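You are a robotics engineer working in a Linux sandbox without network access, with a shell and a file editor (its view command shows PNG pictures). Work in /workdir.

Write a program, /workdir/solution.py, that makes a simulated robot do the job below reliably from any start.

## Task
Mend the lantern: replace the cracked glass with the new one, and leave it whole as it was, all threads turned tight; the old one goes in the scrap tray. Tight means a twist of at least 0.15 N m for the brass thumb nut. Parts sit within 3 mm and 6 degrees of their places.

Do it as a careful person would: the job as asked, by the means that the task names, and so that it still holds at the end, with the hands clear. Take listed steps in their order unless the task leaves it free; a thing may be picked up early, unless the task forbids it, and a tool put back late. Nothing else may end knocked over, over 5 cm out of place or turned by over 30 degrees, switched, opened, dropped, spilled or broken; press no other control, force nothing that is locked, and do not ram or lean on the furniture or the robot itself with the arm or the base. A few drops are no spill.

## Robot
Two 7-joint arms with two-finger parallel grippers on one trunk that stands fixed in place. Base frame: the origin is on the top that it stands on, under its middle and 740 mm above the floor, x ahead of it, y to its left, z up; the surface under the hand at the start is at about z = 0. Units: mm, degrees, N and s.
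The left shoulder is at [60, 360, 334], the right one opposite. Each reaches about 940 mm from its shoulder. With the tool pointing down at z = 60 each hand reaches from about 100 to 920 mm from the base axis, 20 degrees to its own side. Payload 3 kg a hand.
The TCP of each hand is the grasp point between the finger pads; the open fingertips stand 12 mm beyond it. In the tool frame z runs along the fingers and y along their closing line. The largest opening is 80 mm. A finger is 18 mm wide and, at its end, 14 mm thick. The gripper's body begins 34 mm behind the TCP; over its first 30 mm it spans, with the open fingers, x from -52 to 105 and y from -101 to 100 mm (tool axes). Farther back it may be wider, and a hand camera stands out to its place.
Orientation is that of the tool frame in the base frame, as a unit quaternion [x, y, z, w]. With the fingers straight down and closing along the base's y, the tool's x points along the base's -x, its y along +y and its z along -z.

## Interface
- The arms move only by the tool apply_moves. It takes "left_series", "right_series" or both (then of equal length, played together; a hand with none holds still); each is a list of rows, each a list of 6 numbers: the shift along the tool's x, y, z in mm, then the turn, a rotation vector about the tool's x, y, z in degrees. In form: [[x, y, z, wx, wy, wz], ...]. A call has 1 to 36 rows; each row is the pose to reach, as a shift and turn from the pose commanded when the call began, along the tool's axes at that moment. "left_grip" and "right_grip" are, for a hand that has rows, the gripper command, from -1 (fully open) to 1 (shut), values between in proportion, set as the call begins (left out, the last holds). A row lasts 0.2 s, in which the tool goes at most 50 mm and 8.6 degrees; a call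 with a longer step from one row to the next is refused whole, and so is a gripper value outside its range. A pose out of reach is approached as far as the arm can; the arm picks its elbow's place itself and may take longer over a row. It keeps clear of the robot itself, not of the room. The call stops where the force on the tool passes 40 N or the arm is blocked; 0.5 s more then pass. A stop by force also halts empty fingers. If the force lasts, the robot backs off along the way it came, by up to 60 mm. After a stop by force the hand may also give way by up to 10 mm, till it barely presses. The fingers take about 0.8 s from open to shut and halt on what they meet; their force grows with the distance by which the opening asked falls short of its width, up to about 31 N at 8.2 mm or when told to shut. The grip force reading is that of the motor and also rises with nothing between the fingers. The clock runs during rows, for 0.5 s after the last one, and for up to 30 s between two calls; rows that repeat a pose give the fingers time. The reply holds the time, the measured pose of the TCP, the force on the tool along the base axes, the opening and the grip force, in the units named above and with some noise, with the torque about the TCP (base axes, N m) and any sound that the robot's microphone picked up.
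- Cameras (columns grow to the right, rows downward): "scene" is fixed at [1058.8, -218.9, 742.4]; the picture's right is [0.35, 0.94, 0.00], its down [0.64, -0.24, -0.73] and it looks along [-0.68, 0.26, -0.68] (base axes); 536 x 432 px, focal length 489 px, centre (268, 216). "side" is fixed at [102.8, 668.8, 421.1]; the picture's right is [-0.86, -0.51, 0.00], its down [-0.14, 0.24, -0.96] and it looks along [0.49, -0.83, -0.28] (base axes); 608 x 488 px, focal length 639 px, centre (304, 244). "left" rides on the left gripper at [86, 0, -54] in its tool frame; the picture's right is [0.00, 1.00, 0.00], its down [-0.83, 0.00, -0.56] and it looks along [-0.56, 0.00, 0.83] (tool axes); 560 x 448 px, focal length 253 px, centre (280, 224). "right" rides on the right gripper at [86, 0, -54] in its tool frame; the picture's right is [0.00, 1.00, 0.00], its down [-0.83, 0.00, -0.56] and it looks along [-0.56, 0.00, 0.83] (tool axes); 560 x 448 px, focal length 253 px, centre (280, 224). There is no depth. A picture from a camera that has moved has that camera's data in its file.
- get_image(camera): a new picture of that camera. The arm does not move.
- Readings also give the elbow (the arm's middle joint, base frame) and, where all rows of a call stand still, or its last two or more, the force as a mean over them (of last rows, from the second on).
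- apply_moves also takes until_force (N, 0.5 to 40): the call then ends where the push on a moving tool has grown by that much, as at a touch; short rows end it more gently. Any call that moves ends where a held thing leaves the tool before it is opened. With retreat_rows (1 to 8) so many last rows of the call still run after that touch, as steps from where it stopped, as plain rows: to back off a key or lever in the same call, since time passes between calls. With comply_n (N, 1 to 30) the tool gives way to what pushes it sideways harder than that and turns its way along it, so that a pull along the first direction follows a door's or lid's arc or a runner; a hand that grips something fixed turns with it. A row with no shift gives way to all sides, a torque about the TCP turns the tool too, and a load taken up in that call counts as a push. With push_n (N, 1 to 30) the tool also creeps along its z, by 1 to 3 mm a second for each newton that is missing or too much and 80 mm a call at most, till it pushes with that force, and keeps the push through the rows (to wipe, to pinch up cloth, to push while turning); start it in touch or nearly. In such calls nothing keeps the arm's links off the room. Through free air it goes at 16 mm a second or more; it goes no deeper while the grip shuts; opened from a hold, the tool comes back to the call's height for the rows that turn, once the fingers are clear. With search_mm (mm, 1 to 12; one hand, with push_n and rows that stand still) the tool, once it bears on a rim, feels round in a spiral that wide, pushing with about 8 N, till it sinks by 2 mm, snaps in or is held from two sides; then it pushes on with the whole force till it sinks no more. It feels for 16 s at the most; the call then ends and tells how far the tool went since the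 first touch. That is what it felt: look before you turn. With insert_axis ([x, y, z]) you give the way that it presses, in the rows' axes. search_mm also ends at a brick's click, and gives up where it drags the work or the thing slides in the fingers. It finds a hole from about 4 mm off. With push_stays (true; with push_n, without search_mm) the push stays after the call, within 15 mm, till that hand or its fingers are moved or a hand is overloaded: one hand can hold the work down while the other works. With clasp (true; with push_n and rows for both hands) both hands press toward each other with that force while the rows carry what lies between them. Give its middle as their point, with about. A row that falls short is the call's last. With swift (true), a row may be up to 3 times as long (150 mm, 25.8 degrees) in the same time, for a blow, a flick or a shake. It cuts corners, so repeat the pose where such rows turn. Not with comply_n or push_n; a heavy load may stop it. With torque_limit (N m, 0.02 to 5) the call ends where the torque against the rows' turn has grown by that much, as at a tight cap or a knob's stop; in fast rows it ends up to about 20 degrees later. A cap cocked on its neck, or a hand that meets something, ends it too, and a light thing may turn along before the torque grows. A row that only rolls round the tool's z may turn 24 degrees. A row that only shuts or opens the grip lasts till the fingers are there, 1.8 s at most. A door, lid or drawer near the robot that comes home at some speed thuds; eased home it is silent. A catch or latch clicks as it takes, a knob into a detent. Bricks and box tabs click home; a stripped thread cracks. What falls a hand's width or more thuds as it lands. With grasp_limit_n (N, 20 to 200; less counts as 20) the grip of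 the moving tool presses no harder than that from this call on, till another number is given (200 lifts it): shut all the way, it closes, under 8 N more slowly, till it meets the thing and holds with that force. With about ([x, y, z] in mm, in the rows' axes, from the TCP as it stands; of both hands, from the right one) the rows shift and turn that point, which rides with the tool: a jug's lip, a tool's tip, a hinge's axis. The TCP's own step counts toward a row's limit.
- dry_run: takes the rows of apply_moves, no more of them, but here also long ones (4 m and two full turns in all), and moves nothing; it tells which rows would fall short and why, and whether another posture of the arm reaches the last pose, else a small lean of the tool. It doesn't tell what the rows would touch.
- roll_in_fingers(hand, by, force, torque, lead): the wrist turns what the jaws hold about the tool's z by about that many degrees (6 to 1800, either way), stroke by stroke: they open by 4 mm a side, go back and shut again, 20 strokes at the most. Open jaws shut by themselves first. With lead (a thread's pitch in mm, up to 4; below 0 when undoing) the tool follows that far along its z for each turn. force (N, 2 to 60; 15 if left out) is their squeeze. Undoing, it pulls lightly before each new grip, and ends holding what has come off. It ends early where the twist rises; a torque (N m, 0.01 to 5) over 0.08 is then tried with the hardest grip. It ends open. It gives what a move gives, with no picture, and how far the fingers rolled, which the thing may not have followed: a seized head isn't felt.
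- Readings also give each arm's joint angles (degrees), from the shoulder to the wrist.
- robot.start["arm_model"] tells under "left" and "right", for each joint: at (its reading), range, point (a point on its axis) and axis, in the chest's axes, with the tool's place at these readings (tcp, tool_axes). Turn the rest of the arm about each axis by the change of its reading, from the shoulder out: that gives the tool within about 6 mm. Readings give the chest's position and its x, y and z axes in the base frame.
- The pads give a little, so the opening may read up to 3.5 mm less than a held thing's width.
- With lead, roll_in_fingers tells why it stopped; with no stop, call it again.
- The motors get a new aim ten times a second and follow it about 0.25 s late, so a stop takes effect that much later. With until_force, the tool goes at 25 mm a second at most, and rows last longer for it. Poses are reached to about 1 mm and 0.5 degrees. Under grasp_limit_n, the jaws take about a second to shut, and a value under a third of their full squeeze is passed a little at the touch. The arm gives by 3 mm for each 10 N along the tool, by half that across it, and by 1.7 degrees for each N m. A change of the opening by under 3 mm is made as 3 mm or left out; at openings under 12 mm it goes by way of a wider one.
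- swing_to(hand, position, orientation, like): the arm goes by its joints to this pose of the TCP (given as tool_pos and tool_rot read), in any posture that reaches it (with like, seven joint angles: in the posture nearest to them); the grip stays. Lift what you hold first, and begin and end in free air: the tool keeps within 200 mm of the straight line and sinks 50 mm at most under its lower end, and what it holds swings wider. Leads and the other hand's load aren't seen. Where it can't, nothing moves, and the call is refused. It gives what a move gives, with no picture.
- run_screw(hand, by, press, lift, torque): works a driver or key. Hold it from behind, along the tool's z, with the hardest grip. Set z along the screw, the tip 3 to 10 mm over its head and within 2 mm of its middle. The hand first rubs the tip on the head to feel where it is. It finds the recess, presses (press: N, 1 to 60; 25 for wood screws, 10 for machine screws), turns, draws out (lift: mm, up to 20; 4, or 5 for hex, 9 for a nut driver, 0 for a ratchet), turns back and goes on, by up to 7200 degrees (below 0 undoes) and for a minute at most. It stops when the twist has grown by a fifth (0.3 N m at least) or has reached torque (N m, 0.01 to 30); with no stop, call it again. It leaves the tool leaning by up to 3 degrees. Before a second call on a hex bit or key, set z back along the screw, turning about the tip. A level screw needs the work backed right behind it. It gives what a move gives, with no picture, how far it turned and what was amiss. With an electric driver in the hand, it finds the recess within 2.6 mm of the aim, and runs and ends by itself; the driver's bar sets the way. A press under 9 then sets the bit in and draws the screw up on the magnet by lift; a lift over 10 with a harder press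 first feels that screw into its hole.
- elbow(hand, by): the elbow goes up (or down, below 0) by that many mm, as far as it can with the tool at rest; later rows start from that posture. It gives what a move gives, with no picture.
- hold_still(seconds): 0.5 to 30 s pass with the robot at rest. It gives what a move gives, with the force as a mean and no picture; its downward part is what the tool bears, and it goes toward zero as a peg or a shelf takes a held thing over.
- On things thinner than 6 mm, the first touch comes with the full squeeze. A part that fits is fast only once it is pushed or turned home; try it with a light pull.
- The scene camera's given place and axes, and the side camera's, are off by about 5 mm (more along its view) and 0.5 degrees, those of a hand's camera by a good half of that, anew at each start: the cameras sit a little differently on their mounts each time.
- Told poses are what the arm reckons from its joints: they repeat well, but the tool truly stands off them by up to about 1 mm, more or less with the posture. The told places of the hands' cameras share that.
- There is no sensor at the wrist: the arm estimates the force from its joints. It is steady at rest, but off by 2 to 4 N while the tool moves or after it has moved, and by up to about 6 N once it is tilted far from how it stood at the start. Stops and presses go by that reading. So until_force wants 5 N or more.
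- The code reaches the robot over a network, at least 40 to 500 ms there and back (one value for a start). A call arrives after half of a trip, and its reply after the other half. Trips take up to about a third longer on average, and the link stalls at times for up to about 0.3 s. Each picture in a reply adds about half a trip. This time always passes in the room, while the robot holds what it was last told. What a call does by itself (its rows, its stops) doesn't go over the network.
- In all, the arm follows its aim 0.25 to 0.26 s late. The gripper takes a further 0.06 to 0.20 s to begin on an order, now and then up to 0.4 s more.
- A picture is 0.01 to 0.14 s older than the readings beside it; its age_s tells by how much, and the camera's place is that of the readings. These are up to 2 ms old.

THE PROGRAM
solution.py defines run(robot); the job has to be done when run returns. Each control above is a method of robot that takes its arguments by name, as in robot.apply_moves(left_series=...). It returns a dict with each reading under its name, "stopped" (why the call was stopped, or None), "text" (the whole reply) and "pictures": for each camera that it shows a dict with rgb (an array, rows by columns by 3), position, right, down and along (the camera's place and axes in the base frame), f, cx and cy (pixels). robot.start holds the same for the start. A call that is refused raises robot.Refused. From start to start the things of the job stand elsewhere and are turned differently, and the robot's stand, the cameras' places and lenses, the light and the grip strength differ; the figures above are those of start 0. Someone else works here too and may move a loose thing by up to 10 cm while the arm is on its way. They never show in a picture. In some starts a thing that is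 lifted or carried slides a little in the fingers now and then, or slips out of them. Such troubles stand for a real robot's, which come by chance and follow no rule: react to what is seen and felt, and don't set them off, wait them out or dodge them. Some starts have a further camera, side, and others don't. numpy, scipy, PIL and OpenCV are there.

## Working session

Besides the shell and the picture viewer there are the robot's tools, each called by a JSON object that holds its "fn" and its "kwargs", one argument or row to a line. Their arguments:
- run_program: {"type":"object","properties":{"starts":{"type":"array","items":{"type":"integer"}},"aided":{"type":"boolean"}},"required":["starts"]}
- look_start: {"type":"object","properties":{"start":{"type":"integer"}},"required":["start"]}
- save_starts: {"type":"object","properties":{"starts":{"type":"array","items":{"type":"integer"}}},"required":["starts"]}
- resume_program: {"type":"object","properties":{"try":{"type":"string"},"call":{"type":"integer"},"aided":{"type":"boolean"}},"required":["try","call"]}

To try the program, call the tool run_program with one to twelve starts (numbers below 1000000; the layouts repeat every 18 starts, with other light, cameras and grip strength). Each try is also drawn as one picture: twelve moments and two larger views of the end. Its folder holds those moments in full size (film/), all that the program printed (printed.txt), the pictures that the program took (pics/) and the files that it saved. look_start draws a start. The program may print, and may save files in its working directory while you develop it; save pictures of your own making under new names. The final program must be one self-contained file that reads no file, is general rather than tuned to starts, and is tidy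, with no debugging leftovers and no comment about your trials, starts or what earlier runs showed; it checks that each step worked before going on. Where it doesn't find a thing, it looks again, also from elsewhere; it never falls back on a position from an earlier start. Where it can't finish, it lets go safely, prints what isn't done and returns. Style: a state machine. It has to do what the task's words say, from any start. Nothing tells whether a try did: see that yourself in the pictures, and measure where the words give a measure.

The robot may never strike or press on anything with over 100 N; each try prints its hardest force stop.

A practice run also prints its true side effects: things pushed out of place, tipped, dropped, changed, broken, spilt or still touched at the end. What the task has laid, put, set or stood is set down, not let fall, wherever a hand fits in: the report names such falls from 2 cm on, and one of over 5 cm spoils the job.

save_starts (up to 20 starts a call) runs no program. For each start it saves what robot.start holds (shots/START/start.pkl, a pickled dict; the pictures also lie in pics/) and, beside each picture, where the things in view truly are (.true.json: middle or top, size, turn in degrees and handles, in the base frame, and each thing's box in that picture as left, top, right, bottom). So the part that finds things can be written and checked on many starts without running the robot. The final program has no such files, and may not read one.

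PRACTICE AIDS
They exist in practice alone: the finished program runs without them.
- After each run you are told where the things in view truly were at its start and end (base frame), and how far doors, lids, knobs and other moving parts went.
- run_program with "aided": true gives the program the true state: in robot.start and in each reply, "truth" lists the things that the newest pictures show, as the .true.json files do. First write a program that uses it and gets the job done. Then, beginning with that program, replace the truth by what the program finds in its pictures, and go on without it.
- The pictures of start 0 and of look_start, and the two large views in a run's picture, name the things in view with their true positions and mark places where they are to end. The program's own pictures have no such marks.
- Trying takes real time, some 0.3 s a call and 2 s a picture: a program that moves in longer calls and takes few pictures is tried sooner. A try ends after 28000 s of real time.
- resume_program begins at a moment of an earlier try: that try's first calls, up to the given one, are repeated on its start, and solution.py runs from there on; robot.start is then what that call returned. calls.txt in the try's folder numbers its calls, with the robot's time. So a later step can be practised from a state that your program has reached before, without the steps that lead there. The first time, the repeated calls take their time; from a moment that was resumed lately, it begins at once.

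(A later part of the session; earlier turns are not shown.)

```bash
cd /workdir; cat dev/p2*.py
```

```text
# ---------------------------------------------------------------------------------- finding things

WORK_CENTRE, WORK_REACH = np.array([350.0, 0.0, 0.0]), 700.0


def best_place(score, centre, reach, step, yaws=(0.0,), allowed=None):
    """The allowed upright pose with the highest score(places, yaw): on a grid, then on a finer one."""
    best = (0.0, at_height(centre, 0), 0.0)
    places, yaw_step = grid(centre, reach, step), (yaws[1] - yaws[0] if len(yaws) > 1 else 0.0)
    for _ in range(2):
        places = places[allowed(places)] if allowed else places
        for yaw in yaws if len(places) else ():
            values = score(places, yaw)
            if values.max() > best[0]:
                best = (float(values.max()), places[values.argmax()], float(yaw))
        places = grid(best[1], step, step / 4)
        yaws = np.unique(best[2] + yaw_step * np.linspace(-1, 1, 9))
    return Pose.upright(best[1], best[2]), best[0]


def toward_eye(view, places, radius, z, angles):
    """Points round each place, at the given angles from the side that faces the camera."""
    return places[:, None] + radius * heading(bearing(view.eye().place - places)[:, None] + angles) + z * UP


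def find_lantern(views, centre=WORK_CENTRE, reach=WORK_REACH):
    """The closed lantern: a copper disc of the roof's size with the dark foot showing beneath it."""
    def score(places, _):
        total = 0.0
        for view in views:
            inside = share([view], "is copper", places[:, None] + ring(58, NUT_SEAT, 20))[0]
            outside = share([view], "is copper", places[:, None] + ring(90, NUT_SEAT, 20))[0]
            foot = share([view], "is dark", toward_eye(view, places, 62, 12, np.linspace(-40, 40, 6)))[0]
            total = total + (inside - outside).clip(0) * (0.25 + 0.75 * foot)
        return total
    return best_place(score, centre, reach, 10.0)


def find_foot(views, centre, reach):
    """The lantern in any state, by its dark foot with the table round it."""
    def score(places, _):
        total = 0.0
        for view in views:
            side = np.linspace(-70, 70, 12)
            inside = share([view], "is dark", toward_eye(view, places, 64, 12, side))[0]
            outside = share([view], "is dark", toward_eye(view, places, 82, 0, side))[0]
            total = total + (inside - outside).clip(0)
        return total / len(views)
    return best_place(score, centre, reach, 6.0)


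def find_rod_line(views, place):
    """The yaw (of two opposite ones) at which both nuts show on the closed lantern."""
    yaws = np.arange(0.0, 180.0, 1.0)
    patch = np.concatenate([ring(radius, NUT_SEAT + NUT_H, 6) for radius in (3.5, 7.0)])
    values = sum(share(views, "is brass", at_height(place, 0) + side * ROD_OFFSET * heading(yaws)[:, None] + patch)[0]
                 for side in (-1, 1))
    return float(yaws[ndimage.gaussian_filter1d(values, 2.0, mode="wrap").argmax()])


def rectangle(half_x, half_y, z, count):
    """Points along the sides of a rectangle, short of its corners."""
    t, one = np.linspace(-0.8, 0.8, count), np.ones(count)
    sides = np.concatenate([np.c_[t, one], np.c_[t, -one], np.c_[one, t], np.c_[-one, t]])
    return np.c_[sides * [half_x, half_y], np.full(len(sides), z)]


def find_tray(views, centre, reach, allowed):
    """A grey rectangle of the tray's size with the table round it."""
    x, y = TRAY_SIZE[0] / 2, TRAY_SIZE[1] / 2
    inside = np.r_[rectangle(x - 9, y - 9, TRAY_H, 4), rectangle(x / 2, y / 2, 20, 2)]
    outside = np.r_[rectangle(x + 12, y + 12, TRAY_H, 4), rectangle(x + 12, y + 12, 0, 4)]

    def score(places, yaw):
        spin = Pose.upright(np.zeros(3), yaw)
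        grey, seen = share(views, "is grey", places[:, None] + spin(inside))
        return grey * share(views, "is wood", places[:, None] + spin(outside))[0] * seen
    return best_place(score, centre, reach, 14.0, np.arange(0.0, 180.0, 20.0), allowed)


def find_leaflet(views, lantern):
    """The leaning sheet, by its white border and the table before it.  It faces along its own -y."""
    width, depth, height = LEAFLET_SIZE

    def face(across, up):
        across, up = np.broadcast_arrays(across, up)
        return np.stack([across * width / 2, (up - 0.5) * depth, up * height], -1)

    along, rising = np.linspace(-0.9, 0.9, 8), np.linspace(0.1, 0.9, 5)
    inside = np.r_[face(along, 0.05), face(-0.93, rising), face(0.93, rising), face(along[::2], 0.5)]
    before = face(along, 0.0) - [0, 14, 0]
    beside = np.r_[face(-1.08, rising), face(1.08, rising)]

    def score(places, yaw):
        spin = Pose.upright(np.zeros(3), yaw)
        fronts = [view for view in views if (view.eye().place - lantern.place) @ spin([0, -height, depth]) > 0]
        faces_lantern = (lantern.place - places) @ spin.axes[:, 1] < -depth / 2 - FOOT_R
        values = np.zeros(len(places))
        if fronts and faces_lantern.any():
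            chosen = places[faces_lantern, None]
            white, seen = share(fronts, "is paper", chosen + spin(inside))
            values[faces_lantern] = ((white - 0.6 * share(fronts, "is paper", chosen + spin(beside))[0]).clip(0)
                                     * share(fronts, "is wood", chosen + spin(before))[0] * seen)
        return values
    return best_place(score, lantern.place, 420.0, 16.0, np.arange(0.0, 360.0, 8.0))


# A loose part is found by a cylinder, its body.  score(view, middles, axes) tells how well guesses at the
# body's middle and axis fit a view, and how much of each is in sight.  tilts are those to try, 0 first.
Body = namedtuple("Body", "radius height score tilts step")


def silhouette(view, middles, axes, radius, height):
    """Points inside the outlines of cylinders, and points close round them."""
    angles, gap = np.radians(np.arange(15.0, 360.0, 30.0))[:, None], 3.0 + radius / 8
    rays = unit(middles - view.eye().place)
    across = unit(np.cross(rays, axes))
    outward = across * np.cos(angles) + np.cross(rays, across) * np.sin(angles)
    along = dot(outward, axes)
    rim = height / 2 * (3 * along).clip(-1, 1) * axes + radius * unit(outward - along * axes)
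    return (middles + np.concatenate([0.45 * rim, 0.85 * rim], 1),
            middles + np.concatenate([rim + gap / 2 * outward, rim + 2 * gap * outward], 1))


def metal_body(name, radius, height, tilts, step):
    """A body of one metal.  Paper round it speaks for a mere picture of it on the leaflet."""
    def score(view, middles, axes):
        inside, outside = silhouette(view, middles, axes, radius, height)
        value, seen = share([view], name, inside)
        return value - share([view], name, outside)[0] - 0.6 * share([view], "is paper", outside)[0], seen
    return Body(radius, height, score, tilts, step)


def pale_rings(view, middles, axes, rings):
    """A score for a glass by thin pale rings: each by its distance from the middle toward the eye, and its arc."""
    rays = unit(middles - view.eye().place)
    axes = -axes * np.sign(dot(rays, axes))
    near = -unit(rays - dot(rays, axes) * axes)
    on, beside = [], []
    for offset, radius, arc in rings:
        angles = np.radians(np.linspace(-arc, arc, 10))[:, None]
        radial = near * np.cos(angles) + np.cross(axes, near) * np.sin(angles)
        on.append(middles + offset * axes + radius * radial)
        beside.append(middles + (offset - 9) * axes + (radius + 8) * radial)
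    streak, seen = share([view], "streak", np.concatenate(on, 1))
    return streak - share([view], "streak", np.concatenate(beside, 1))[0], seen


def clear_glass(view, middles, axes):
    band = np.mean(GLASS_BANDS[1]) - GLASS_H / 2
    value, seen = pale_rings(view, middles, axes, ((-band, GLASS_R, 80), (band, GLASS_R, 80), (GLASS_H / 2, GLASS_R - 2, 160)))
    paper = share([view], "is paper", silhouette(view, middles, axes, GLASS_R, GLASS_H)[1][:, 12:])[0]
    return 1.8 * value * (1 - 0.8 * paper), seen


def smoky_glass(view, middles, axes):
    inside, outside = silhouette(view, middles, axes, GLASS_R, GLASS_H)
    value, seen = share([view], "is smoky", inside)
    lip = pale_rings(view, middles, axes, ((GLASS_H / 2, GLASS_R - 2, 160),))[0]
    return 0.8 * (value - share([view], "is smoky", outside)[0]) + 0.6 * lip, seen


NUT_BODY = metal_body("is brass", NUT_R, NUT_H, (0, 90), 6.0)
ROOF_BODY = metal_body("is copper", ROOF_R, ROOF_T, (0, 15, 42, 42, 42, 70), 12.0)
NEW_BODY = Body(GLASS_R, GLASS_H, clear_glass, (0, 30, 65, 90, 90, 90, 90), 5.0)
OLD_BODY = Body(GLASS_R, GLASS_H, smoky_glass, (0, 30, 65, 90, 90, 90, 90), 9.0)


def find_body(views, body, places, supports, allowed, standing):
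    """Likely poses of a body with their scores, the best first: guessed at the places, then improved step by step.

    supports are the heights of what it may lie on at each place; standing keeps it upright on the table.
    """
    def resting(axes):
        return body.radius * length(axes[..., :2]) + body.height / 2 * abs(axes[..., 2])

    def rate(middles, axes):
        sights = np.array([body.score(view, middles[:, None], axes[:, None]) for view in views])
        return (sights[:, 0] * sights[:, 1]).sum(0) / np.maximum(sights[:, 1].sum(0), 0.6 * len(views)) * allowed(middles)

    chance, guesses = np.random.default_rng(0), []
    for tilt in np.radians(body.tilts[:1] if standing else body.tilts):
        axes = np.sin(tilt) * heading(chance.uniform(0, 360, len(places))) + np.cos(tilt) * UP
        heights = resting(axes) + (not standing) * supports * chance.uniform(-1, 2, len(places)).clip(0, 1)
        middles = places + heights[:, None] * UP
        values = rate(middles, axes)
        guesses += [(middles[i], axes[i]) for i in np.argsort(-values)[:40 if standing else 14]]
    middles, axes = np.swapaxes(guesses, 0, 1)
    for spread in (1.0, 0.7, 0.5, 0.35, 0.25, 0.15, 0.1):
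        steps = chance.normal(0, spread, (2, len(middles), 24, 3)) * (np.arange(24) > 0)[:, None]
        axes = unit(axes[:, None] + (not standing) * 0.2 * steps[0])
        middles = middles[:, None] + body.step * steps[1] * (1, 1, not standing)
        middles[..., 2] = np.maximum(middles[..., 2], resting(axes))
        values = rate(middles.reshape(-1, 3), axes.reshape(-1, 3)).reshape(-1, 24)
        best = np.arange(len(values)), values.argmax(-1)
        middles, axes, values = middles[best], axes[best], values[best]
    found = []
    for i in np.argsort(-values):
        if all(length(middles[i] - pose(body.height / 2 * UP)) > body.radius for pose, _ in found):
            found.append((Pose.tipped(middles[i], axes[i] * np.sign(axes[i, 2])).backed(body.height / 2), float(values[i])))
    return found


class TableMap:
    """Where the views show bare table, and how far each place is from anything else."""
    REACH, STEP = 600.0, 5.0

    def __init__(self, views, centre):
        self.corner = centre[:2] - self.REACH
        places = grid(centre, self.REACH, self.STEP)
        side = int(round(np.sqrt(len(places))))
        self.places = places.reshape(side, side, 3)
        wood = np.zeros((side, side), bool)
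        for view in views:
            seen = share([view], "is wood", places[:, None])[0].reshape(side, side)
            wood |= ndimage.uniform_filter(seen, 5) > 0.55
        self.wood = ndimage.binary_opening(wood, iterations=3)
        labels, count = ndimage.label(self.wood)
        if count:
            self.wood = labels == np.bincount(labels[self.wood]).argmax()
        hull = np.zeros((side, side), np.uint8)
        if self.wood.any():
            cv2.fillConvexPoly(hull, cv2.convexHull(np.argwhere(self.wood)[:, ::-1].astype(np.int32)), 1)
        self.to_edge = ndimage.distance_transform_edt(np.pad(hull, 1))[1:-1, 1:-1] * self.STEP

    def lookup(self, table, places):
        cells = np.round((np.asarray(places)[..., :2] - self.corner) / self.STEP).astype(int).clip(0, len(table) - 1)
        return table[cells[..., 0], cells[..., 1]]

    def edge_distance(self, places):
        return self.lookup(self.to_edge, places)

    def bare(self, places):
        return self.lookup(self.wood, places)
```

```bash
cd /workdir; cat dev/p3*.py
```

```text
# ---------------------------------------------------------------------------------- clearance

# What stands in the room: a rectangle widened by a radius, whose top rises from front to back.
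Block = namedtuple("Block", "pose half_x half_y radius front back bottom", defaults=[0.0])


def post(place, radius, top, bottom=0.0):
    return Block(Pose.upright(at_height(place, 0)), 0.0, 0.0, radius, top, top, bottom)


def wall(start, end, radius, top):
    return Block(Pose.upright(at_height((start + end) / 2, 0), bearing(end - start)), length(end - start) / 2, 0.0, radius, top, top)


def level_discs(places, radius):
    return np.c_[places, np.full(len(places), radius)][:, None]


def lowered(pose, discs):
    """Discs (x, y, z, radius) that lie across a pose's z, as level ones that reach as low."""
    sag = discs[:, 3:] * np.sin(np.radians(pose.tilt))
    return np.c_[pose(discs[:, :3]) - sag * UP, discs[:, 3]]


def lift_needed(discs, blocks, margin, under=False):
    """How far level discs must rise to clear the blocks; below 0 where they do.  With under, they may pass beneath."""
    floor = np.full(discs.shape[:-1], -1000.0)
    reach = discs[..., 3] + margin
    for block in blocks:
        local = block.pose.inverse()(discs[..., :3])
        near = length((abs(local[..., :2]) - [block.half_x, block.half_y]).clip(0)) < block.radius + reach
        if under:
            near &= discs[..., 2] + 35.0 > block.bottom
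        part = ((local[..., 1] + reach + block.half_y) / max(2 * block.half_y, 1.0)).clip(0, 1)
        floor = np.where(near, np.maximum(floor, block.front + (block.back - block.front) * part), floor)
    return (floor + 0.6 * margin - discs[..., 2]).max(-1)


# The hand as discs in the tool's frame: body, back, camera and wrist.
HAND = np.array([(x, y, -34, 18) for x in (-14, 14) for y in np.linspace(-84, 84, 8)]
                + [(-36, -10, -41, 16), (-36, 10, -41, 16), (48, 0, -34, 22), (68, 0, -34, 22), (85, 0, -34, 22), (80, 0, -70, 26)]
                + [(x, y, z, 26) for x in (-22, 22) for y in (-76, -25, 25, 76) for z in (-75, -120)] + [(0, 0, -165, 50)], float)


def fingers(opening):
    return np.array([(0, side * (opening / 2 + out), z, radius)
                     for side in (-1, 1) for out, z, radius in ((7, 12, 11), (17, -10, 14))])


def off_table(pose, opening):
    return lowered(pose, fingers(opening))[:, 2].min() > 1.5 and lowered(pose, HAND)[:, 2].min() > 8.0


# ---------------------------------------------------------------------------------- the arms

class Trouble(Exception):
    """A step did not work."""


class OutOfSight(Trouble):
    """The lantern or the tray has to be looked for again."""


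def line(start, end, step, turn_step=7.5):
    """Poses along the straight way from a pose (left out) to another."""
    shift = end.place - start.place
    rotation = Rotation.from_matrix(end.axes @ start.axes.T).as_rotvec(degrees=True)
    count = int(max(length(shift) / step, length(rotation) / turn_step)) + 1
    return [Pose(start.place + t * shift, turn(t * rotation) @ start.axes) for t in np.arange(1, count + 1) / count]


class Arm:
    """One arm with its hand and camera.  The aim is the pose last commanded."""
    UPPER_ARM, FOREARM, WRIST_BACK, WRIST_UP = 326.6, 392.8, 88.0, 207.0
    MAX_ROWS, WIDE, MARGIN, SLIDE = 36, 80.0, 14.0, 9.0
    DETOURS = ((0, 0), (-90, 0), (90, 0), (0, -90), (0, 90), (-180, 0), (0, -180), (0, 180))

    def __init__(self, robot, readings, side):
        self.robot, self.readings, self.side = robot, readings, side
        self.outward = 1.0 if side == "left" else -1.0
        model = readings["arm_model"][side]
        self.shoulder = Pose(readings["chest position"], np.array(readings["chest axes"]).T)(model["point"][1])
        self.roll_range = model["range"][6]
        self.camera, self.aim, self.load, self.parked = Camera(), self.pose, None, None

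    def reading(self, name):
        return np.array(self.readings[f"{self.side}_{name}"], float)

    @property
    def pose(self):
        return Pose(self.reading("tool_pos"), Rotation.from_quat(self.reading("tool_rot")).as_matrix())

    @property
    def opening(self):
        return float(self.reading("grip_width"))

    def polar(self, place):
        """Distance and direction of a place from the shoulder, seen from above."""
        offset = at_height(place, 0) - at_height(self.shoulder, 0)
        return float(length(offset)), float(bearing(offset))

    def roll(self, pose):
        """About what the last joint reads at a pose."""
        middle = np.mean(self.roll_range)
        return middle + wrap(self.outward * (pose.yaw - self.polar(pose.place)[1]) - middle)

    def wrist(self, pose):
        return pose([0, 0, -self.WRIST_UP]) - self.WRIST_BACK * heading(self.polar(pose.place)[1])

    def spans(self, pose):
        """Whether a pose lies in the arm's range, the rest of the robot left aside."""
        return (self.polar(pose.place)[0] > 270 and 265 < length(self.wrist(pose) - self.shoulder) < 700
                and self.roll_range[0] + 3 < self.roll(pose) < self.roll_range[1] - 3)

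    def limbs(self, whole):
        """The arm's fixed column or all of it, as it hides things in pictures."""
        foot, elbow, wrist = at_height(self.shoulder, 40), self.reading("elbow"), self.wrist(self.pose)
        limbs = [(foot - [30, 0, 0], foot, 95), (at_height(foot, 100), self.shoulder, 80)]
        if whole:
            limbs += [(self.shoulder, elbow, 80), (elbow, wrist, 70), (wrist, self.pose([0, 0, -60]), 90)]
        return limbs

    def discs(self, pose, opening, slide=0.0):
        """The underside of hand, forearm and load at a pose, if the load slides down by so much."""
        wrist = self.wrist(pose)
        span = length(self.shoulder - wrist)
        along = (self.shoulder - wrist) / span
        across = (UP - along * along[2]) / length(along[:2])
        cosine = np.clip((self.FOREARM ** 2 + span ** 2 - self.UPPER_ARM ** 2) / (2 * self.FOREARM * span), -1, 1)
        forearm, sideways = cosine * along + np.sqrt(1 - cosine ** 2) * across, np.cross(along, across)
        limb = [wrist + out * forearm + aside * sideways - 62 * UP
                for out in np.linspace(0, self.FOREARM, 6) for aside in ((-75, 0, 75) if out < 170 else (0,))]
        discs = [lowered(pose, np.r_[fingers(opening), HAND]), level_discs(limb, 55.0)[:, 0]]
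        if self.load:
            discs.append(lowered((pose * self.load.held).raised(-slide), self.load.discs))
        return np.concatenate(discs)

    def rows(self, poses):
        rows, last = [], np.zeros(3)
        for pose in poses:
            step = self.aim.inverse() * pose
            rotation = Rotation.from_matrix(step.axes).as_rotvec(degrees=True)
            other_way = rotation * (1 - 360.0 / max(length(rotation), 1e-9))
            last = min(rotation, other_way, key=lambda way: length(way - last))
            rows.append([round(float(value), 3) + 0.0 for value in np.r_[step.place, last]])
        return rows

    def call(self, control, **arguments):
        try:
            reply = getattr(self.robot, control)(**arguments)
        except self.robot.Refused as refusal:
            raise Trouble(f"{control} was refused: {refusal}") from refusal
        self.readings.update(reply)
        return reply

    def reaches(self, poses):
        """How many of the poses, one after the other, the robot itself finds in reach and clear of its body."""
        try:
            text = self.robot.dry_run(**{f"{self.side}_series": self.rows(poses)})["text"]
        except self.robot.Refused:
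            return 0
        short = re.search(r"fall short: row (\d+)", text)
        return len(poses) if "every row is in reach" in text else int(short[1]) - 1 if short else 0

    def play(self, poses, opening=None, **options):
        """Sends the tool through poses.  Tells whether a limit given in the options ended the move."""
        self.parked, feeling = None, bool(options)
        if opening is not None:
            options[f"{self.side}_grip"] = float(np.clip(1 - 2 * opening / self.WIDE, -1, 1))
        for first in range(0, len(poses), self.MAX_ROWS):
            batch = poses[first:first + self.MAX_ROWS]
            reply = self.call("apply_moves", **{f"{self.side}_series": self.rows(batch)}, **options)
            astray = length(self.pose.place - batch[-1].place) > 8.0
            self.aim = self.pose if reply["stopped"] or astray or "push_n" in options else batch[-1]
            slipped = "left the tool" in str(reply["stopped"])
            if self.load and (slipped or not self.load.fits(self.opening)):
                part, self.load = self.load, None
                part.lose(self.pose.place)
                raise Trouble(f"the {part.name} left the fingers")
            if reply["stopped"] and feeling and not slipped:
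                return True
            if reply["stopped"] or (astray and not feeling):
                raise Trouble(f"the {self.side} arm did not get there: {reply['stopped'] or 'out of reach'}")
        return False

    def grip(self, opening):
        self.play([self.aim], opening)

    def move(self, goal, step=25.0):
        self.play(line(self.aim, goal, step) + [goal])

    def settle(self, goal):
        """Moves to a pose in free air, and corrects for what the arm falls short."""
        for _ in range(3):
            self.aim = self.pose
            self.move(goal, 15.0)
            if length(self.pose.place - goal.place) < 0.35:
                break

    def feel_to(self, goal, step, force):
        """Moves to a pose unless it meets something, and tells whether it did."""
        return self.play(line(self.aim, goal, step), until_force=force)

    def feel(self, rise, step, force):
        return self.feel_to(self.aim.raised(rise), step, force)

    def rolled(self, yaw, step=23.5):
        """Poses that only roll the hand from its aim to a yaw."""
        angle = wrap(self.aim.yaw - yaw)
        count = int(abs(angle) / step) + 1
        return [self.aim.turned(angle * t * UP) for t in np.arange(1, count + 1) / count]

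    def route(self, goal, blocks, opening, detour, rolling):
        """Poses from the aim to a goal: round the shoulder, and over the blocks with a margin.

        The detour goes outward and sideways; rolling is the stretch of the way in which the hand rolls.
        A load is carried no higher than it has to be; an empty hand stays up till it is there.
        """
        start, step = self.aim, 24.0 if self.load else 36.0
        (r0, a0), (r1, a1) = self.polar(start.place), self.polar(goal.place)
        roll = self.outward * (self.roll(goal) - self.roll(start))
        leans = [Rotation.from_matrix(Pose.downward(p.place, p.yaw).axes.T @ p.axes).as_rotvec(degrees=True)
                 for p in (start, goal)]
        way = np.hypot(abs(r1 - r0) + np.pi * abs(detour[0]), np.radians(abs(a1 - a0)) * max(r0, r1) + np.pi * abs(detour[1]))
        t = np.linspace(0, 1, int(max(way / step, (abs(a1 - a0 + roll) + length(leans[1] - leans[0])) / 8.0)) + 2)
        radii = r0 + t * (r1 - r0) + detour[0] * np.sin(np.pi * t)
        angles = a0 + t * (a1 - a0) + np.degrees(detour[1] / max(r0, r1)) * np.sin(np.pi * t)
        yaws = start.yaw + angles - a0 + roll * np.interp(t, rolling, (0, 1))
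        z = (min if self.load else max)(start.place[2], goal.place[2])
        poses = [Pose.downward(at_height(self.shoulder + radius * heading(angle), z), yaw).turned(lean)
                 for radius, angle, yaw, lean in zip(radii, angles, yaws, np.linspace(*leans, len(t)))]
        discs = np.array([self.discs(pose, opening, self.SLIDE) for pose in poses])
        lifts = np.maximum(lift_needed(discs, blocks, self.MARGIN), 8.0 - discs[..., 2].min(-1))
        lifts = ndimage.maximum_filter1d(lifts.clip(0), 3)
        lifts = np.minimum(np.maximum.accumulate(lifts), np.maximum.accumulate(lifts[::-1])[::-1])
        path = [start]
        for pose in [pose.raised(lift) for pose, lift in zip(poses, lifts)] + [goal]:
            rise = pose.place[2] - path[-1].place[2]
            if abs(rise) > 10.0:
                corner = path[-1].raised(rise) if rise > 0 else pose.raised(-rise)
                path += line(path[-1], corner, 1.3 * step, 8.3) + [corner]
            path += line(path[-1], pose, 1.3 * step, 8.3)
        return path[1:] + [goal]

    def plan(self, poses, blocks, opening, cost):
        """The cheapest way to the first of some poses from which the others can be reached too, or None."""
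        if not all(self.spans(pose) for pose in poses):
            return None
        far = length(poses[0].place[:2] - self.aim.place[:2]) > 80
        even = [(detour, (0, 1)) for detour in self.DETOURS[:None if far else 1]]
        uneven = [(detour, rolling) for detour in self.DETOURS[:5] for rolling in ((0, 0.5), (0.5, 1))]
        for ways in (even, uneven):
            paths = [self.route(poses[0], blocks, opening, *way) for way in ways]
            for path in sorted((path for path in paths if all(map(self.spans, path[2:]))), key=cost)[:4]:
                chosen = np.unique(np.linspace(0, len(path) - 1, self.MAX_ROWS - len(poses)).round().astype(int))
                reached = self.reaches([path[i] for i in chosen] + poses)
                if reached >= len(chosen) - 2:
                    return path if reached == len(chosen) + len(poses) else None
        return None

    def parkings(self, target):
        """Poses in which this arm leaves a place to the other, the best first.  The last is off to its side.

        For a place close by, it stands in line with it: the shoulder's bulges then do not point toward it.
        """
        distance, toward = self.polar(target)
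        stands = [(angle, radius, z) for angle, radius, z in ((wrap(toward + 180), 600, 500), (toward, 500, 700))
                  if distance < 300 and -60 < self.outward * angle < 115]
        stands.append((self.outward * np.clip(self.outward * toward + 95, 10, 50), 430, 400))
        return [Pose.downward(at_height(self.shoulder + radius * heading(angle), z), angle) for angle, radius, z in stands]

    def park(self, pose):
        self.move(Pose(at_height(self.aim.place, max(self.aim.place[2], 380.0)), self.aim.axes), 36.0)
        posture = [float(-self.outward * pose.yaw), 0.0, 0.0, 100.0, 0.0, 70.0, 0.0]
        self.call("swing_to", hand=self.side, position=pose.place.tolist(),
                  orientation=Rotation.from_matrix(pose.axes).as_quat().tolist(), like=posture)
        self.aim, self.parked = self.pose, pose
```

```bash
cd /workdir; cat dev/p4*.py
```

```text
# ---------------------------------------------------------------------------------- the parts

class Where(Enum):
    """On the table a part stands upright; astray it lies anyhow, or on something."""
    LANTERN, HAND, TABLE, TRAY, ASTRAY, LOST = range(6)


class Part:
    """A loose part.  tiers are its radii up to given heights over its body; grip is the TCP's height over its underside.

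    held is its pose in the tool's frame, and span its width between the pads.  It is askew when it needs
    a new grip before it can be fitted.
    """

    def __init__(self, name, shape, body, tiers, seat, grip, width, opening):
        self.name, self.shape, self.body, self.seat = name, shape, body, np.array(seat, float)
        tiers = [(body.radius, z) for z in np.linspace(0, body.height, 2 + int(body.height / 35))] + tiers
        self.discs = np.array([(0, 0, z, radius) for radius, z in tiers])
        self.radius, self.height = body.radius, tiers[-1][1]
        self.grip, self.width, self.span, self.opening = grip, width, width, opening
        self.where, self.pose, self.held, self.askew, self.tight = Where.LANTERN, None, None, False, False

    def fits(self, opening):
        return abs(opening - self.span) < 4.5

    def lose(self, place):
        self.where, self.pose, self.span = Where.LOST, Pose.upright(at_height(place, 0)), self.width

    def middle(self, pose):
        return pose(self.body.height / 2 * UP)

    def flipped(self, pose):
        """The pose with the body in the same place, but the other way up."""
        return pose.backed(-self.body.height).turned((180, 0, 0))

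    def blocks(self, pose):
        lows, highs = lowered(pose, self.discs), lowered(pose, self.discs * (1, 1, 1, -1))
        return [post(low, low[3], high[2], lows[:, 2].min()) for low, high in zip(lows, highs)]

    def clouds(self, pose):
        return [pose(np.r_[ring(radius + 2, -1, 16), ring(radius + 2, top + 1, 16)]) for _, _, top, radius in self.discs]


def make_nut(end):
    return Part("nut", NUT, NUT_BODY, [], (end * ROD_OFFSET, 0, NUT_SEAT), 15.0, 23.5, 44.0)


def make_roof():
    tiers = [(35.0, 16.0), (CHIMNEY_R, CHIMNEY_TOP), (10.0, ROOF_H)]
    return Part("roof", ROOF, ROOF_BODY, tiers, (0, 0, COLLAR_TOP), 38.0, 27.7, 60.0)


def make_glass(name, body):
    return Part(name, GLASS, body, [], (0, 0, FOOT_H), 97.0, 55.0, 80.0)


# ---------------------------------------------------------------------------------- the workplace

class Workplace:
    """The robot and what it knows of the table: where things are, how to see them and how to get there."""

    def __init__(self, robot):
        self.robot, self.readings = robot, dict(robot.start)
        self.arms = [Arm(robot, self.readings, side) for side in ("right", "left")]
        self.fixed = {name: Camera() for name in ("scene", "side") if name in robot.start["pictures"]}
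        self.main = self.arms[0]
        self.nuts, self.roof = [make_nut(1), make_nut(-1)], make_roof()
        self.old, self.new = make_glass("cracked glass", OLD_BODY), make_glass("new glass", NEW_BODY)
        self.new.where = Where.LOST
        self.parts = self.nuts + [self.roof, self.old, self.new]
        self.lantern = self.tray = self.leaflet = self.table = None

    def other(self, arm):
        return self.arms[1 - self.arms.index(arm)]

    def seat_of(self, part):
        return Pose.upright(self.lantern(part.seat), self.lantern.yaw)

    def pose_of(self, part):
        return self.seat_of(part) if part.where is Where.LANTERN else part.pose

    def blocks(self, without=()):
        """All that a hand must keep clear of.  without names parts, "lantern" or "tray"."""
        blocks = [post((0, 0), 60.0, 135.0)] + [post(arm.shoulder, 85.0, 100.0) for arm in self.arms]
        if self.leaflet:
            blocks.append(Block(self.leaflet, LEAFLET_SIZE[0] / 2, LEAFLET_SIZE[1] / 2, 12.0, 10.0, LEAFLET_SIZE[2]))
        if self.tray and "tray" not in without:
            corners = self.tray(np.array([(-1, -1, 0), (1, -1, 0), (1, 1, 0), (-1, 1, 0)]) * (*TRAY_SIZE, 0) / 2)
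            blocks += [wall(corners[i - 1], corners[i], 5.0, TRAY_H) for i in range(4)]
        if self.lantern and "lantern" not in without:
            blocks += [post(self.lantern.place, radius, top)
                       for radius, top in ((FOOT_R, FOOT_H), (SEAT_R, SEAT_TOP), (CANDLE_R, CANDLE_TOP))]
            blocks += [post(self.lantern(nut.seat), COLLAR_R, ROD_TOP) for nut in self.nuts]
        for part in self.parts:
            inside = part.where is Where.LANTERN and ("lantern" in without or not self.lantern)
            if part not in without and not inside and part.where not in (Where.HAND, Where.LOST):
                blocks += part.blocks(self.pose_of(part))
        return blocks

    def free_spots(self, part, arms, blocks):
        """Places on bare table where a part can stand, in range of the given arms: the best first, well apart.

        Good places are near the lantern, roomy, far from the table's edge and off the ways that the glasses go.
        """
        places = grid(self.lantern.place, 540.0, 12.0)
        places = places[self.table.bare(places[:, None] + ring(part.radius + 8, 0, 12)).all(-1)]
        for arm in self.arms:
            distance = length(places - at_height(arm.shoulder, 0))
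            places = places[(distance > 320) & (distance < 715) if arm in arms else distance > 270]
        discs, to_edge = level_discs(places, part.radius), self.table.edge_distance(places) - part.radius
        ends = [self.tray] + [self.new.pose] * (self.new.where is Where.TABLE)
        ways = [wall(self.lantern.place, at_height(end.place, 0), GLASS_R, 1.0) for end in ends]
        cost = (length(places - self.lantern.place) - 1.5 * to_edge.clip(0, 100) - 1.5 * to_edge.clip(0, 60)
                + 60 * (lift_needed(discs, ways, 14.0) > 0) + sum(45 * (lift_needed(discs, blocks, room) > 0) for room in (30, 50)))
        fine = (to_edge > 25) & (lift_needed(discs, blocks, 14.0) < 0)
        spots = []
        for place in places[fine][np.argsort(cost[fine])]:
            if len(spots) < 40 and all(length(place - spot) > 40 for spot in spots):
                spots.append(place)
        return spots

    # ------------------------------------------------------------------ getting there

    @staticmethod
    def serves(arm, place):
        return arm.spans(Pose.downward(at_height(place, 100), arm.polar(place)[1])) and arm.polar(place)[0] < 750

    def arms_for(self, *places):
        """Both arms: first the one that serves the places better, the earlier ones counting more."""
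        return sorted([self.main, self.other(self.main)], key=lambda arm: [not self.serves(arm, place) for place in places])

    def try_go(self, arm, choices, opening=None):
        """Moves to the first pose of the first choice (a list of poses) that the arm can do all of."""
        def cost(path):
            places = np.array([pose.place for pose in path])
            near_edge = (100 - self.table.edge_distance(places)).clip(0) / 25 if arm.load else 0
            return (1 + places[:, 2] / 150 + near_edge).sum()

        blocks = self.blocks()
        for poses in choices:
            path = arm.plan(poses, blocks, arm.opening if opening is None else opening, cost)
            if path:
                arm.play(path, opening)
                return poses
        return None

    def go(self, arm, choices, opening=None):
        """As try_go, but with the other arm making room."""
        for _ in self.making_room(arm, choices[0][0].place) if choices else ():
            poses = self.try_go(arm, choices, opening)
            if poses:
                return poses
        raise Trouble(f"the {arm.side} arm finds no way")

    def making_room(self, arm, place):
        """Yields each time that the other arm has left a place to this one, in one way after another."""
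        other = self.other(arm)
        if other.parked:
            yield
        for parking in other.parkings(place):
            if self.park(other, parking):
                yield

    def park(self, arm, parking):
        """Parks an arm, once the other has backed away from its shoulder.  Tells whether it had to move."""
        if arm.parked and length(arm.parked.place - parking.place) < 30:
            return False
        other = self.other(arm)
        if arm.polar(other.aim.place)[0] < 340:
            distance, toward = other.polar(other.aim.place)
            places = [at_height(other.shoulder + radius * heading(toward), other.aim.place[2])
                      for radius in np.arange(distance, 300, -40)]
            poses = [Pose(place, other.aim.axes) for place in places if arm.polar(place)[0] > 340]
            self.try_go(other, [[pose.raised(max(self.lift_for(other, pose), 0.0))] for pose in poses])
        arm.park(parking)
        return True

    def lift_for(self, arm, pose):
        """How far a hand would have to rise from a pose to be well clear of everything."""
        return lift_needed(arm.discs(pose, arm.WIDE), self.blocks(), arm.MARGIN)

    def yaws_at(self, arm, place):
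        """All yaws of the hand at a place, the easiest first."""
        yaws = arm.polar(place)[1] + np.arange(-180.0, 180.0, 15.0)
        return sorted(yaws, key=lambda yaw: abs(wrap(yaw - arm.aim.yaw)) + abs(arm.roll(Pose.downward(place, yaw)) + 20))

    def clear_choices(self, arm, poses, opening, distance, blocks):
        """For those poses at which the hand is clear: a pose to come from, and the pose.  The roomiest come first.

        A load comes from above, an empty hand along its fingers; either from that distance at least.
        """
        choices, everything = {22.0: [], 12.0: [], 4.0: []}, self.blocks()
        for pose in filter(arm.spans, poses):
            way = [(pose.raised if arm.load else pose.backed)(by)
                   for by in np.r_[np.linspace(0, distance, 4), distance + np.arange(20, 200, 20)]]
            discs = np.array([arm.discs(stop, opening) for stop in way])
            margins = [margin for margin in choices if (lift_needed(discs[:4], blocks, margin, under=True) < 0).all()]
            starts = np.flatnonzero(lift_needed(discs[3:], everything, 10.0) < 0)
            if margins and len(starts):
                choices[margins[0]].append([way[3 + starts[0]], pose])
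        return sum(choices.values(), [])

    # ------------------------------------------------------------------ looking

    def view(self, name):
        picture = self.robot.get_image(camera=name)["pictures"][name]
        limbs = [MAST] + [limb for arm in self.arms for limb in arm.limbs(arm.side != name)]
        for arm in self.arms:
            if arm.side == name:
                load = arm.load.clouds(arm.pose * arm.load.held) if arm.load else ()
                return View(picture, arm.camera, limbs, arm.pose, arm.opening, load)
        return View(picture, self.fixed[name], limbs)

    def look_round(self, arm, centre, stands, swings):
        """Views of a place from several sides.  stands are heights and distances to stand back, the best first."""
        views = []
        for _ in self.making_room(arm, centre):
            for swing in swings:
                yaws = arm.polar(centre)[1] + swing + np.array([0, -25, 25])
                poses = [Pose.downward(at_height(centre, z) - back * heading(yaw), yaw) for z, back in stands for yaw in yaws]
                if self.try_go(arm, [[pose] for pose in poses if self.lift_for(arm, pose) < 0], arm.WIDE):
                    views.append(self.view(arm.side))
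            if len(views) > 1:
                break
        return views

    def overview(self, arm, centre):
        return self.look_round(arm, centre, ((450, 120), (420, 220), (400, 0)), (0, -80, 80))

    def close_views(self, arm, centre, z):
        return self.look_round(arm, centre, ((z, 0), (z + 50, 0), (z + 50, 90), (z + 130, 130)), (70, 0, -70))

    def calibrate(self, arm, shape, pose, freedom, z, more_views=()):
        """Learns how a hand's camera sits on its mount, from views round a thing; gives the thing's pose, or None."""
        self.park(self.other(arm), self.other(arm).parkings(pose.place)[0])
        views = self.close_views(arm, pose.place, z)
        result = fit(views + list(more_views), shape, pose, freedom, 12.0, arm.camera) if len(views) > 1 else None
        return result.pose if result and result.good else None

    def lantern_shape(self):
        heights = [nut.seat[2] if nut.where is Where.LANTERN else None for nut in self.nuts]
        return lantern_shape(self.roof.where is Where.LANTERN, heights, Where.LANTERN in (self.old.where, self.new.where))

    def refit_lantern(self, views, reach):
        """Brings the lantern's pose up to date, and tells whether the views show it."""
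        result = fit(views, self.lantern_shape(), self.lantern, STANDING_TURNED)
        if not result.good:
            place = (find_lantern if self.roof.where is Where.LANTERN else find_foot)(views, self.lantern.place, reach)[0].place
            turns = [Pose.upright(place, self.lantern.yaw + swing) for swing in range(-48, 49, 6)]
            result = best_fit(views, self.lantern_shape(), turns, STANDING_TURNED, 12.0)
        if result.good:
            self.lantern = result.pose
        return result.good

    def measure_lantern(self, view):
        """Brings the lantern's pose up to date, and gives how far it was off."""
        before = self.lantern
        if not self.refit_lantern([view], 130.0):
            raise OutOfSight("the lantern is not where it was")
        return max(length(self.lantern(nut.seat) - before(nut.seat)) for nut in self.nuts)

    def turn_about(self, nut, view):
        """How far the lantern has turned about a nut's rod; brings its pose up to date."""
        rod, shape = at_height(self.lantern(nut.seat), 0), self.lantern_shape()
        foot = shape._replace(edges=shape.edges[:1], enough=0.5)

        def swung(angle):
            return Pose.upright(rod, angle) * self.lantern.shifted(-rod)
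        result = fit([view], foot, self.lantern, STANDING)
        if not result.good:
            result = best_fit([view], foot, [swung(angle) for angle in range(-80, 81, 8)], STANDING)
        if not result.good or abs(length(result.pose.place - rod) - ROD_OFFSET) > 4.0:
            raise Trouble("the lantern has moved")
        angle = float(wrap(bearing(result.pose.place - rod) - bearing(self.lantern.place - rod)))
        self.lantern = swung(angle)
        return angle

    def find_tray(self, views, centre, reach):
        """Looks for the tray, and tells whether the views show it."""
        blocks = self.blocks(["tray", self.old])

        def allowed(places):
            return (self.table.edge_distance(places) > 0) & (lift_needed(level_discs(places, 55.0), blocks, 0.0) < 0)
        pose, score = find_tray(views, centre, reach, allowed)
        if score > 0.3:
            self.tray = pose
        return score > 0.3

    def guesses(self, part, views, centre, reach, standing=False, ruled_out=()):
        """Where a part may be, going by some views: up to three poses with their scores, the best first."""
        blocks = self.blocks([part])
        taken = list(ruled_out) + [other.middle(self.pose_of(other)) for other in self.parts if other is not part
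                                   and other.shape is part.shape and other.where not in (Where.HAND, Where.LOST)]

        def allowed(middles):
            free = lift_needed(level_discs(middles, 0.0), blocks, 0.0) < part.radius / 4
            return np.all([free] + [length(middles - place) > 0.6 * part.radius + 10 for place in taken], axis=0)
        places = grid(centre, reach, part.body.step)
        places = places[self.table.edge_distance(places) > 0]
        if not views or not len(places):
            return []
        supports = lift_needed(level_discs(places, part.radius), blocks, 0.0).clip(0, ROD_TOP)
        return [found for found in find_body(views, part.body, places, supports, allowed, standing) if found[1] > 0.15][:3]

    def match(self, part, views, pose, freedom):
        """Fits a part's outline to views, from a rough pose.  A level roof's turn is told by its holes."""
        if part is not self.roof:
            return fit(views, part.shape, pose, freedom, 7.0)
        rim = fit(views, ROOF_RIM, pose, freedom, 16.0)
        if rim.pose.tilt > 12.0 or not rim.good:
            return rim
        turns = [rim.pose.turned(yaw * UP) for yaw in np.arange(0.0, 180.0, 7.5)]
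        return best_fit(views, ROOF, turns, freedom[:5] + (20,), 6.0)

    def find_standing(self, part, views, centre, reach):
        """The pose in which views show a part standing at the centre's height, or None."""
        for guess, _ in self.guesses(part, views, centre, reach, standing=True):
            result = self.match(part, views, guess.raised(centre[2]), STANDING)
            if result.good:
                return result.pose
        return None

    def measure(self, arm, part):
        """Brings a standing part's pose up to date from where the hand is, and gives how far it was off."""
        view, before = self.view(arm.side), self.pose_of(part)
        if part.where is Where.LANTERN:
            return self.measure_lantern(view)
        result = fit([view], part.shape, before, STANDING_TURNED if part is self.roof else STANDING, 6.0)
        pose = result.pose if result.good else self.find_standing(part, [view], before.place, 130.0)
        if not pose:
            part.lose(before.place)
            raise Trouble(f"the {part.name} does not stand where it should")
        swing = wrap(2 * (pose.yaw - before.yaw)) / 2 if part is self.roof else 0.0
        part.pose = Pose.upright(pose.place, before.yaw + swing)
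        return length(pose.place - before.place)

    def examine(self, arm, part, guess):
        """Takes a close look at where a part seems to be.  Gives its pose, or None."""
        middle = part.middle(guess)
        views = self.close_views(arm, middle, middle[2] + part.radius + 120)
        if len(views) < 2:
            return None
        found = self.guesses(part, views, middle, 50.0)
        poses = [guess] + [pose for pose, _ in found + self.guesses(part, views, middle, 50.0, standing=True)[:1]]
        if part in self.nuts:
            flat = best_fit(views, NUT, [Pose.upright(part.middle(pose)).raised(-NUT_H / 2) for pose in poses], UPRIGHT)
            return flat.pose if flat.good else found[0][0] if found and found[0][1] > 0.65 else None
        if part is not self.roof:
            poses += [Pose.tipped(middle, unit(guess.axes[:, 2] + 0.18 * lean)).backed(GLASS_H / 2) for lean in ring(1, 0, 6)]
        result = max((self.match(part, views, pose, ANYHOW) for pose in poses), key=lambda result: (result.good, result.support))
        return result.pose if result.good else None

    def note(self, part, pose):
        """Notes where a part has been found.  A roof that slants much is taken to lie on its back."""
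        off_seat = pose.place - self.lantern(part.seat)
        ends = self.tray.inverse()(pose([np.zeros(3), part.height * UP]))
        part.where, part.pose = Where.ASTRAY, part.flipped(pose) if part is self.roof and pose.tilt > 30 else pose
        if part is self.old and (abs(ends[:, :2]) < np.array(TRAY_SIZE) / 2).all() and ends[:, 2].min() < TRAY_H:
            part.where = Where.TRAY
        elif pose.tilt < 3.0 and length(off_seat[:2]) < 4.0 and abs(off_seat[2]) < 3.0:
            part.where = Where.LANTERN
        elif pose.tilt < 3.0 and pose.place[2] < 2.5:
            part.where, part.pose = Where.TABLE, Pose.upright(at_height(pose.place, 0), pose.yaw)

    def measure_load(self, arm, view):
        """Brings the pose of what a hand holds up to date; it may have slid down and swung between the pads.

        One view hardly tells a nut that has slid down from one that has slid sideways: down is taken as likelier.
        """
        part, view = arm.load, view.showing_load()
        freedom = (1, 6, 6, 6, 0.5, 6) if part is self.roof else (0.5 if part in self.nuts else 6, 0.5, 6, 0, 6, 0)
        slides = [Pose((0, 0, part.grip / 14 * down), turn((0, swing, 0))) for down in (0, 1, 2) for swing in range(-30, 31, 6)]
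        result = fit([view], part.shape, view.tool * part.held, freedom, 5.0)
        if result.support < part.shape.enough + 0.2:
            other = best_fit([view], part.shape, [view.tool * slide * part.held for slide in slides], freedom, 5.0)
            result = other if other.support > result.support + 0.1 else result
        if result.good and part.held.tilt > 110:
            part.held = view.tool.inverse() * result.pose
        off_grip = length(part.held(part.grip * UP))
        part.askew = part.askew or not result.good or part.held.tilt < 175.5 or off_grip > 5.0
```

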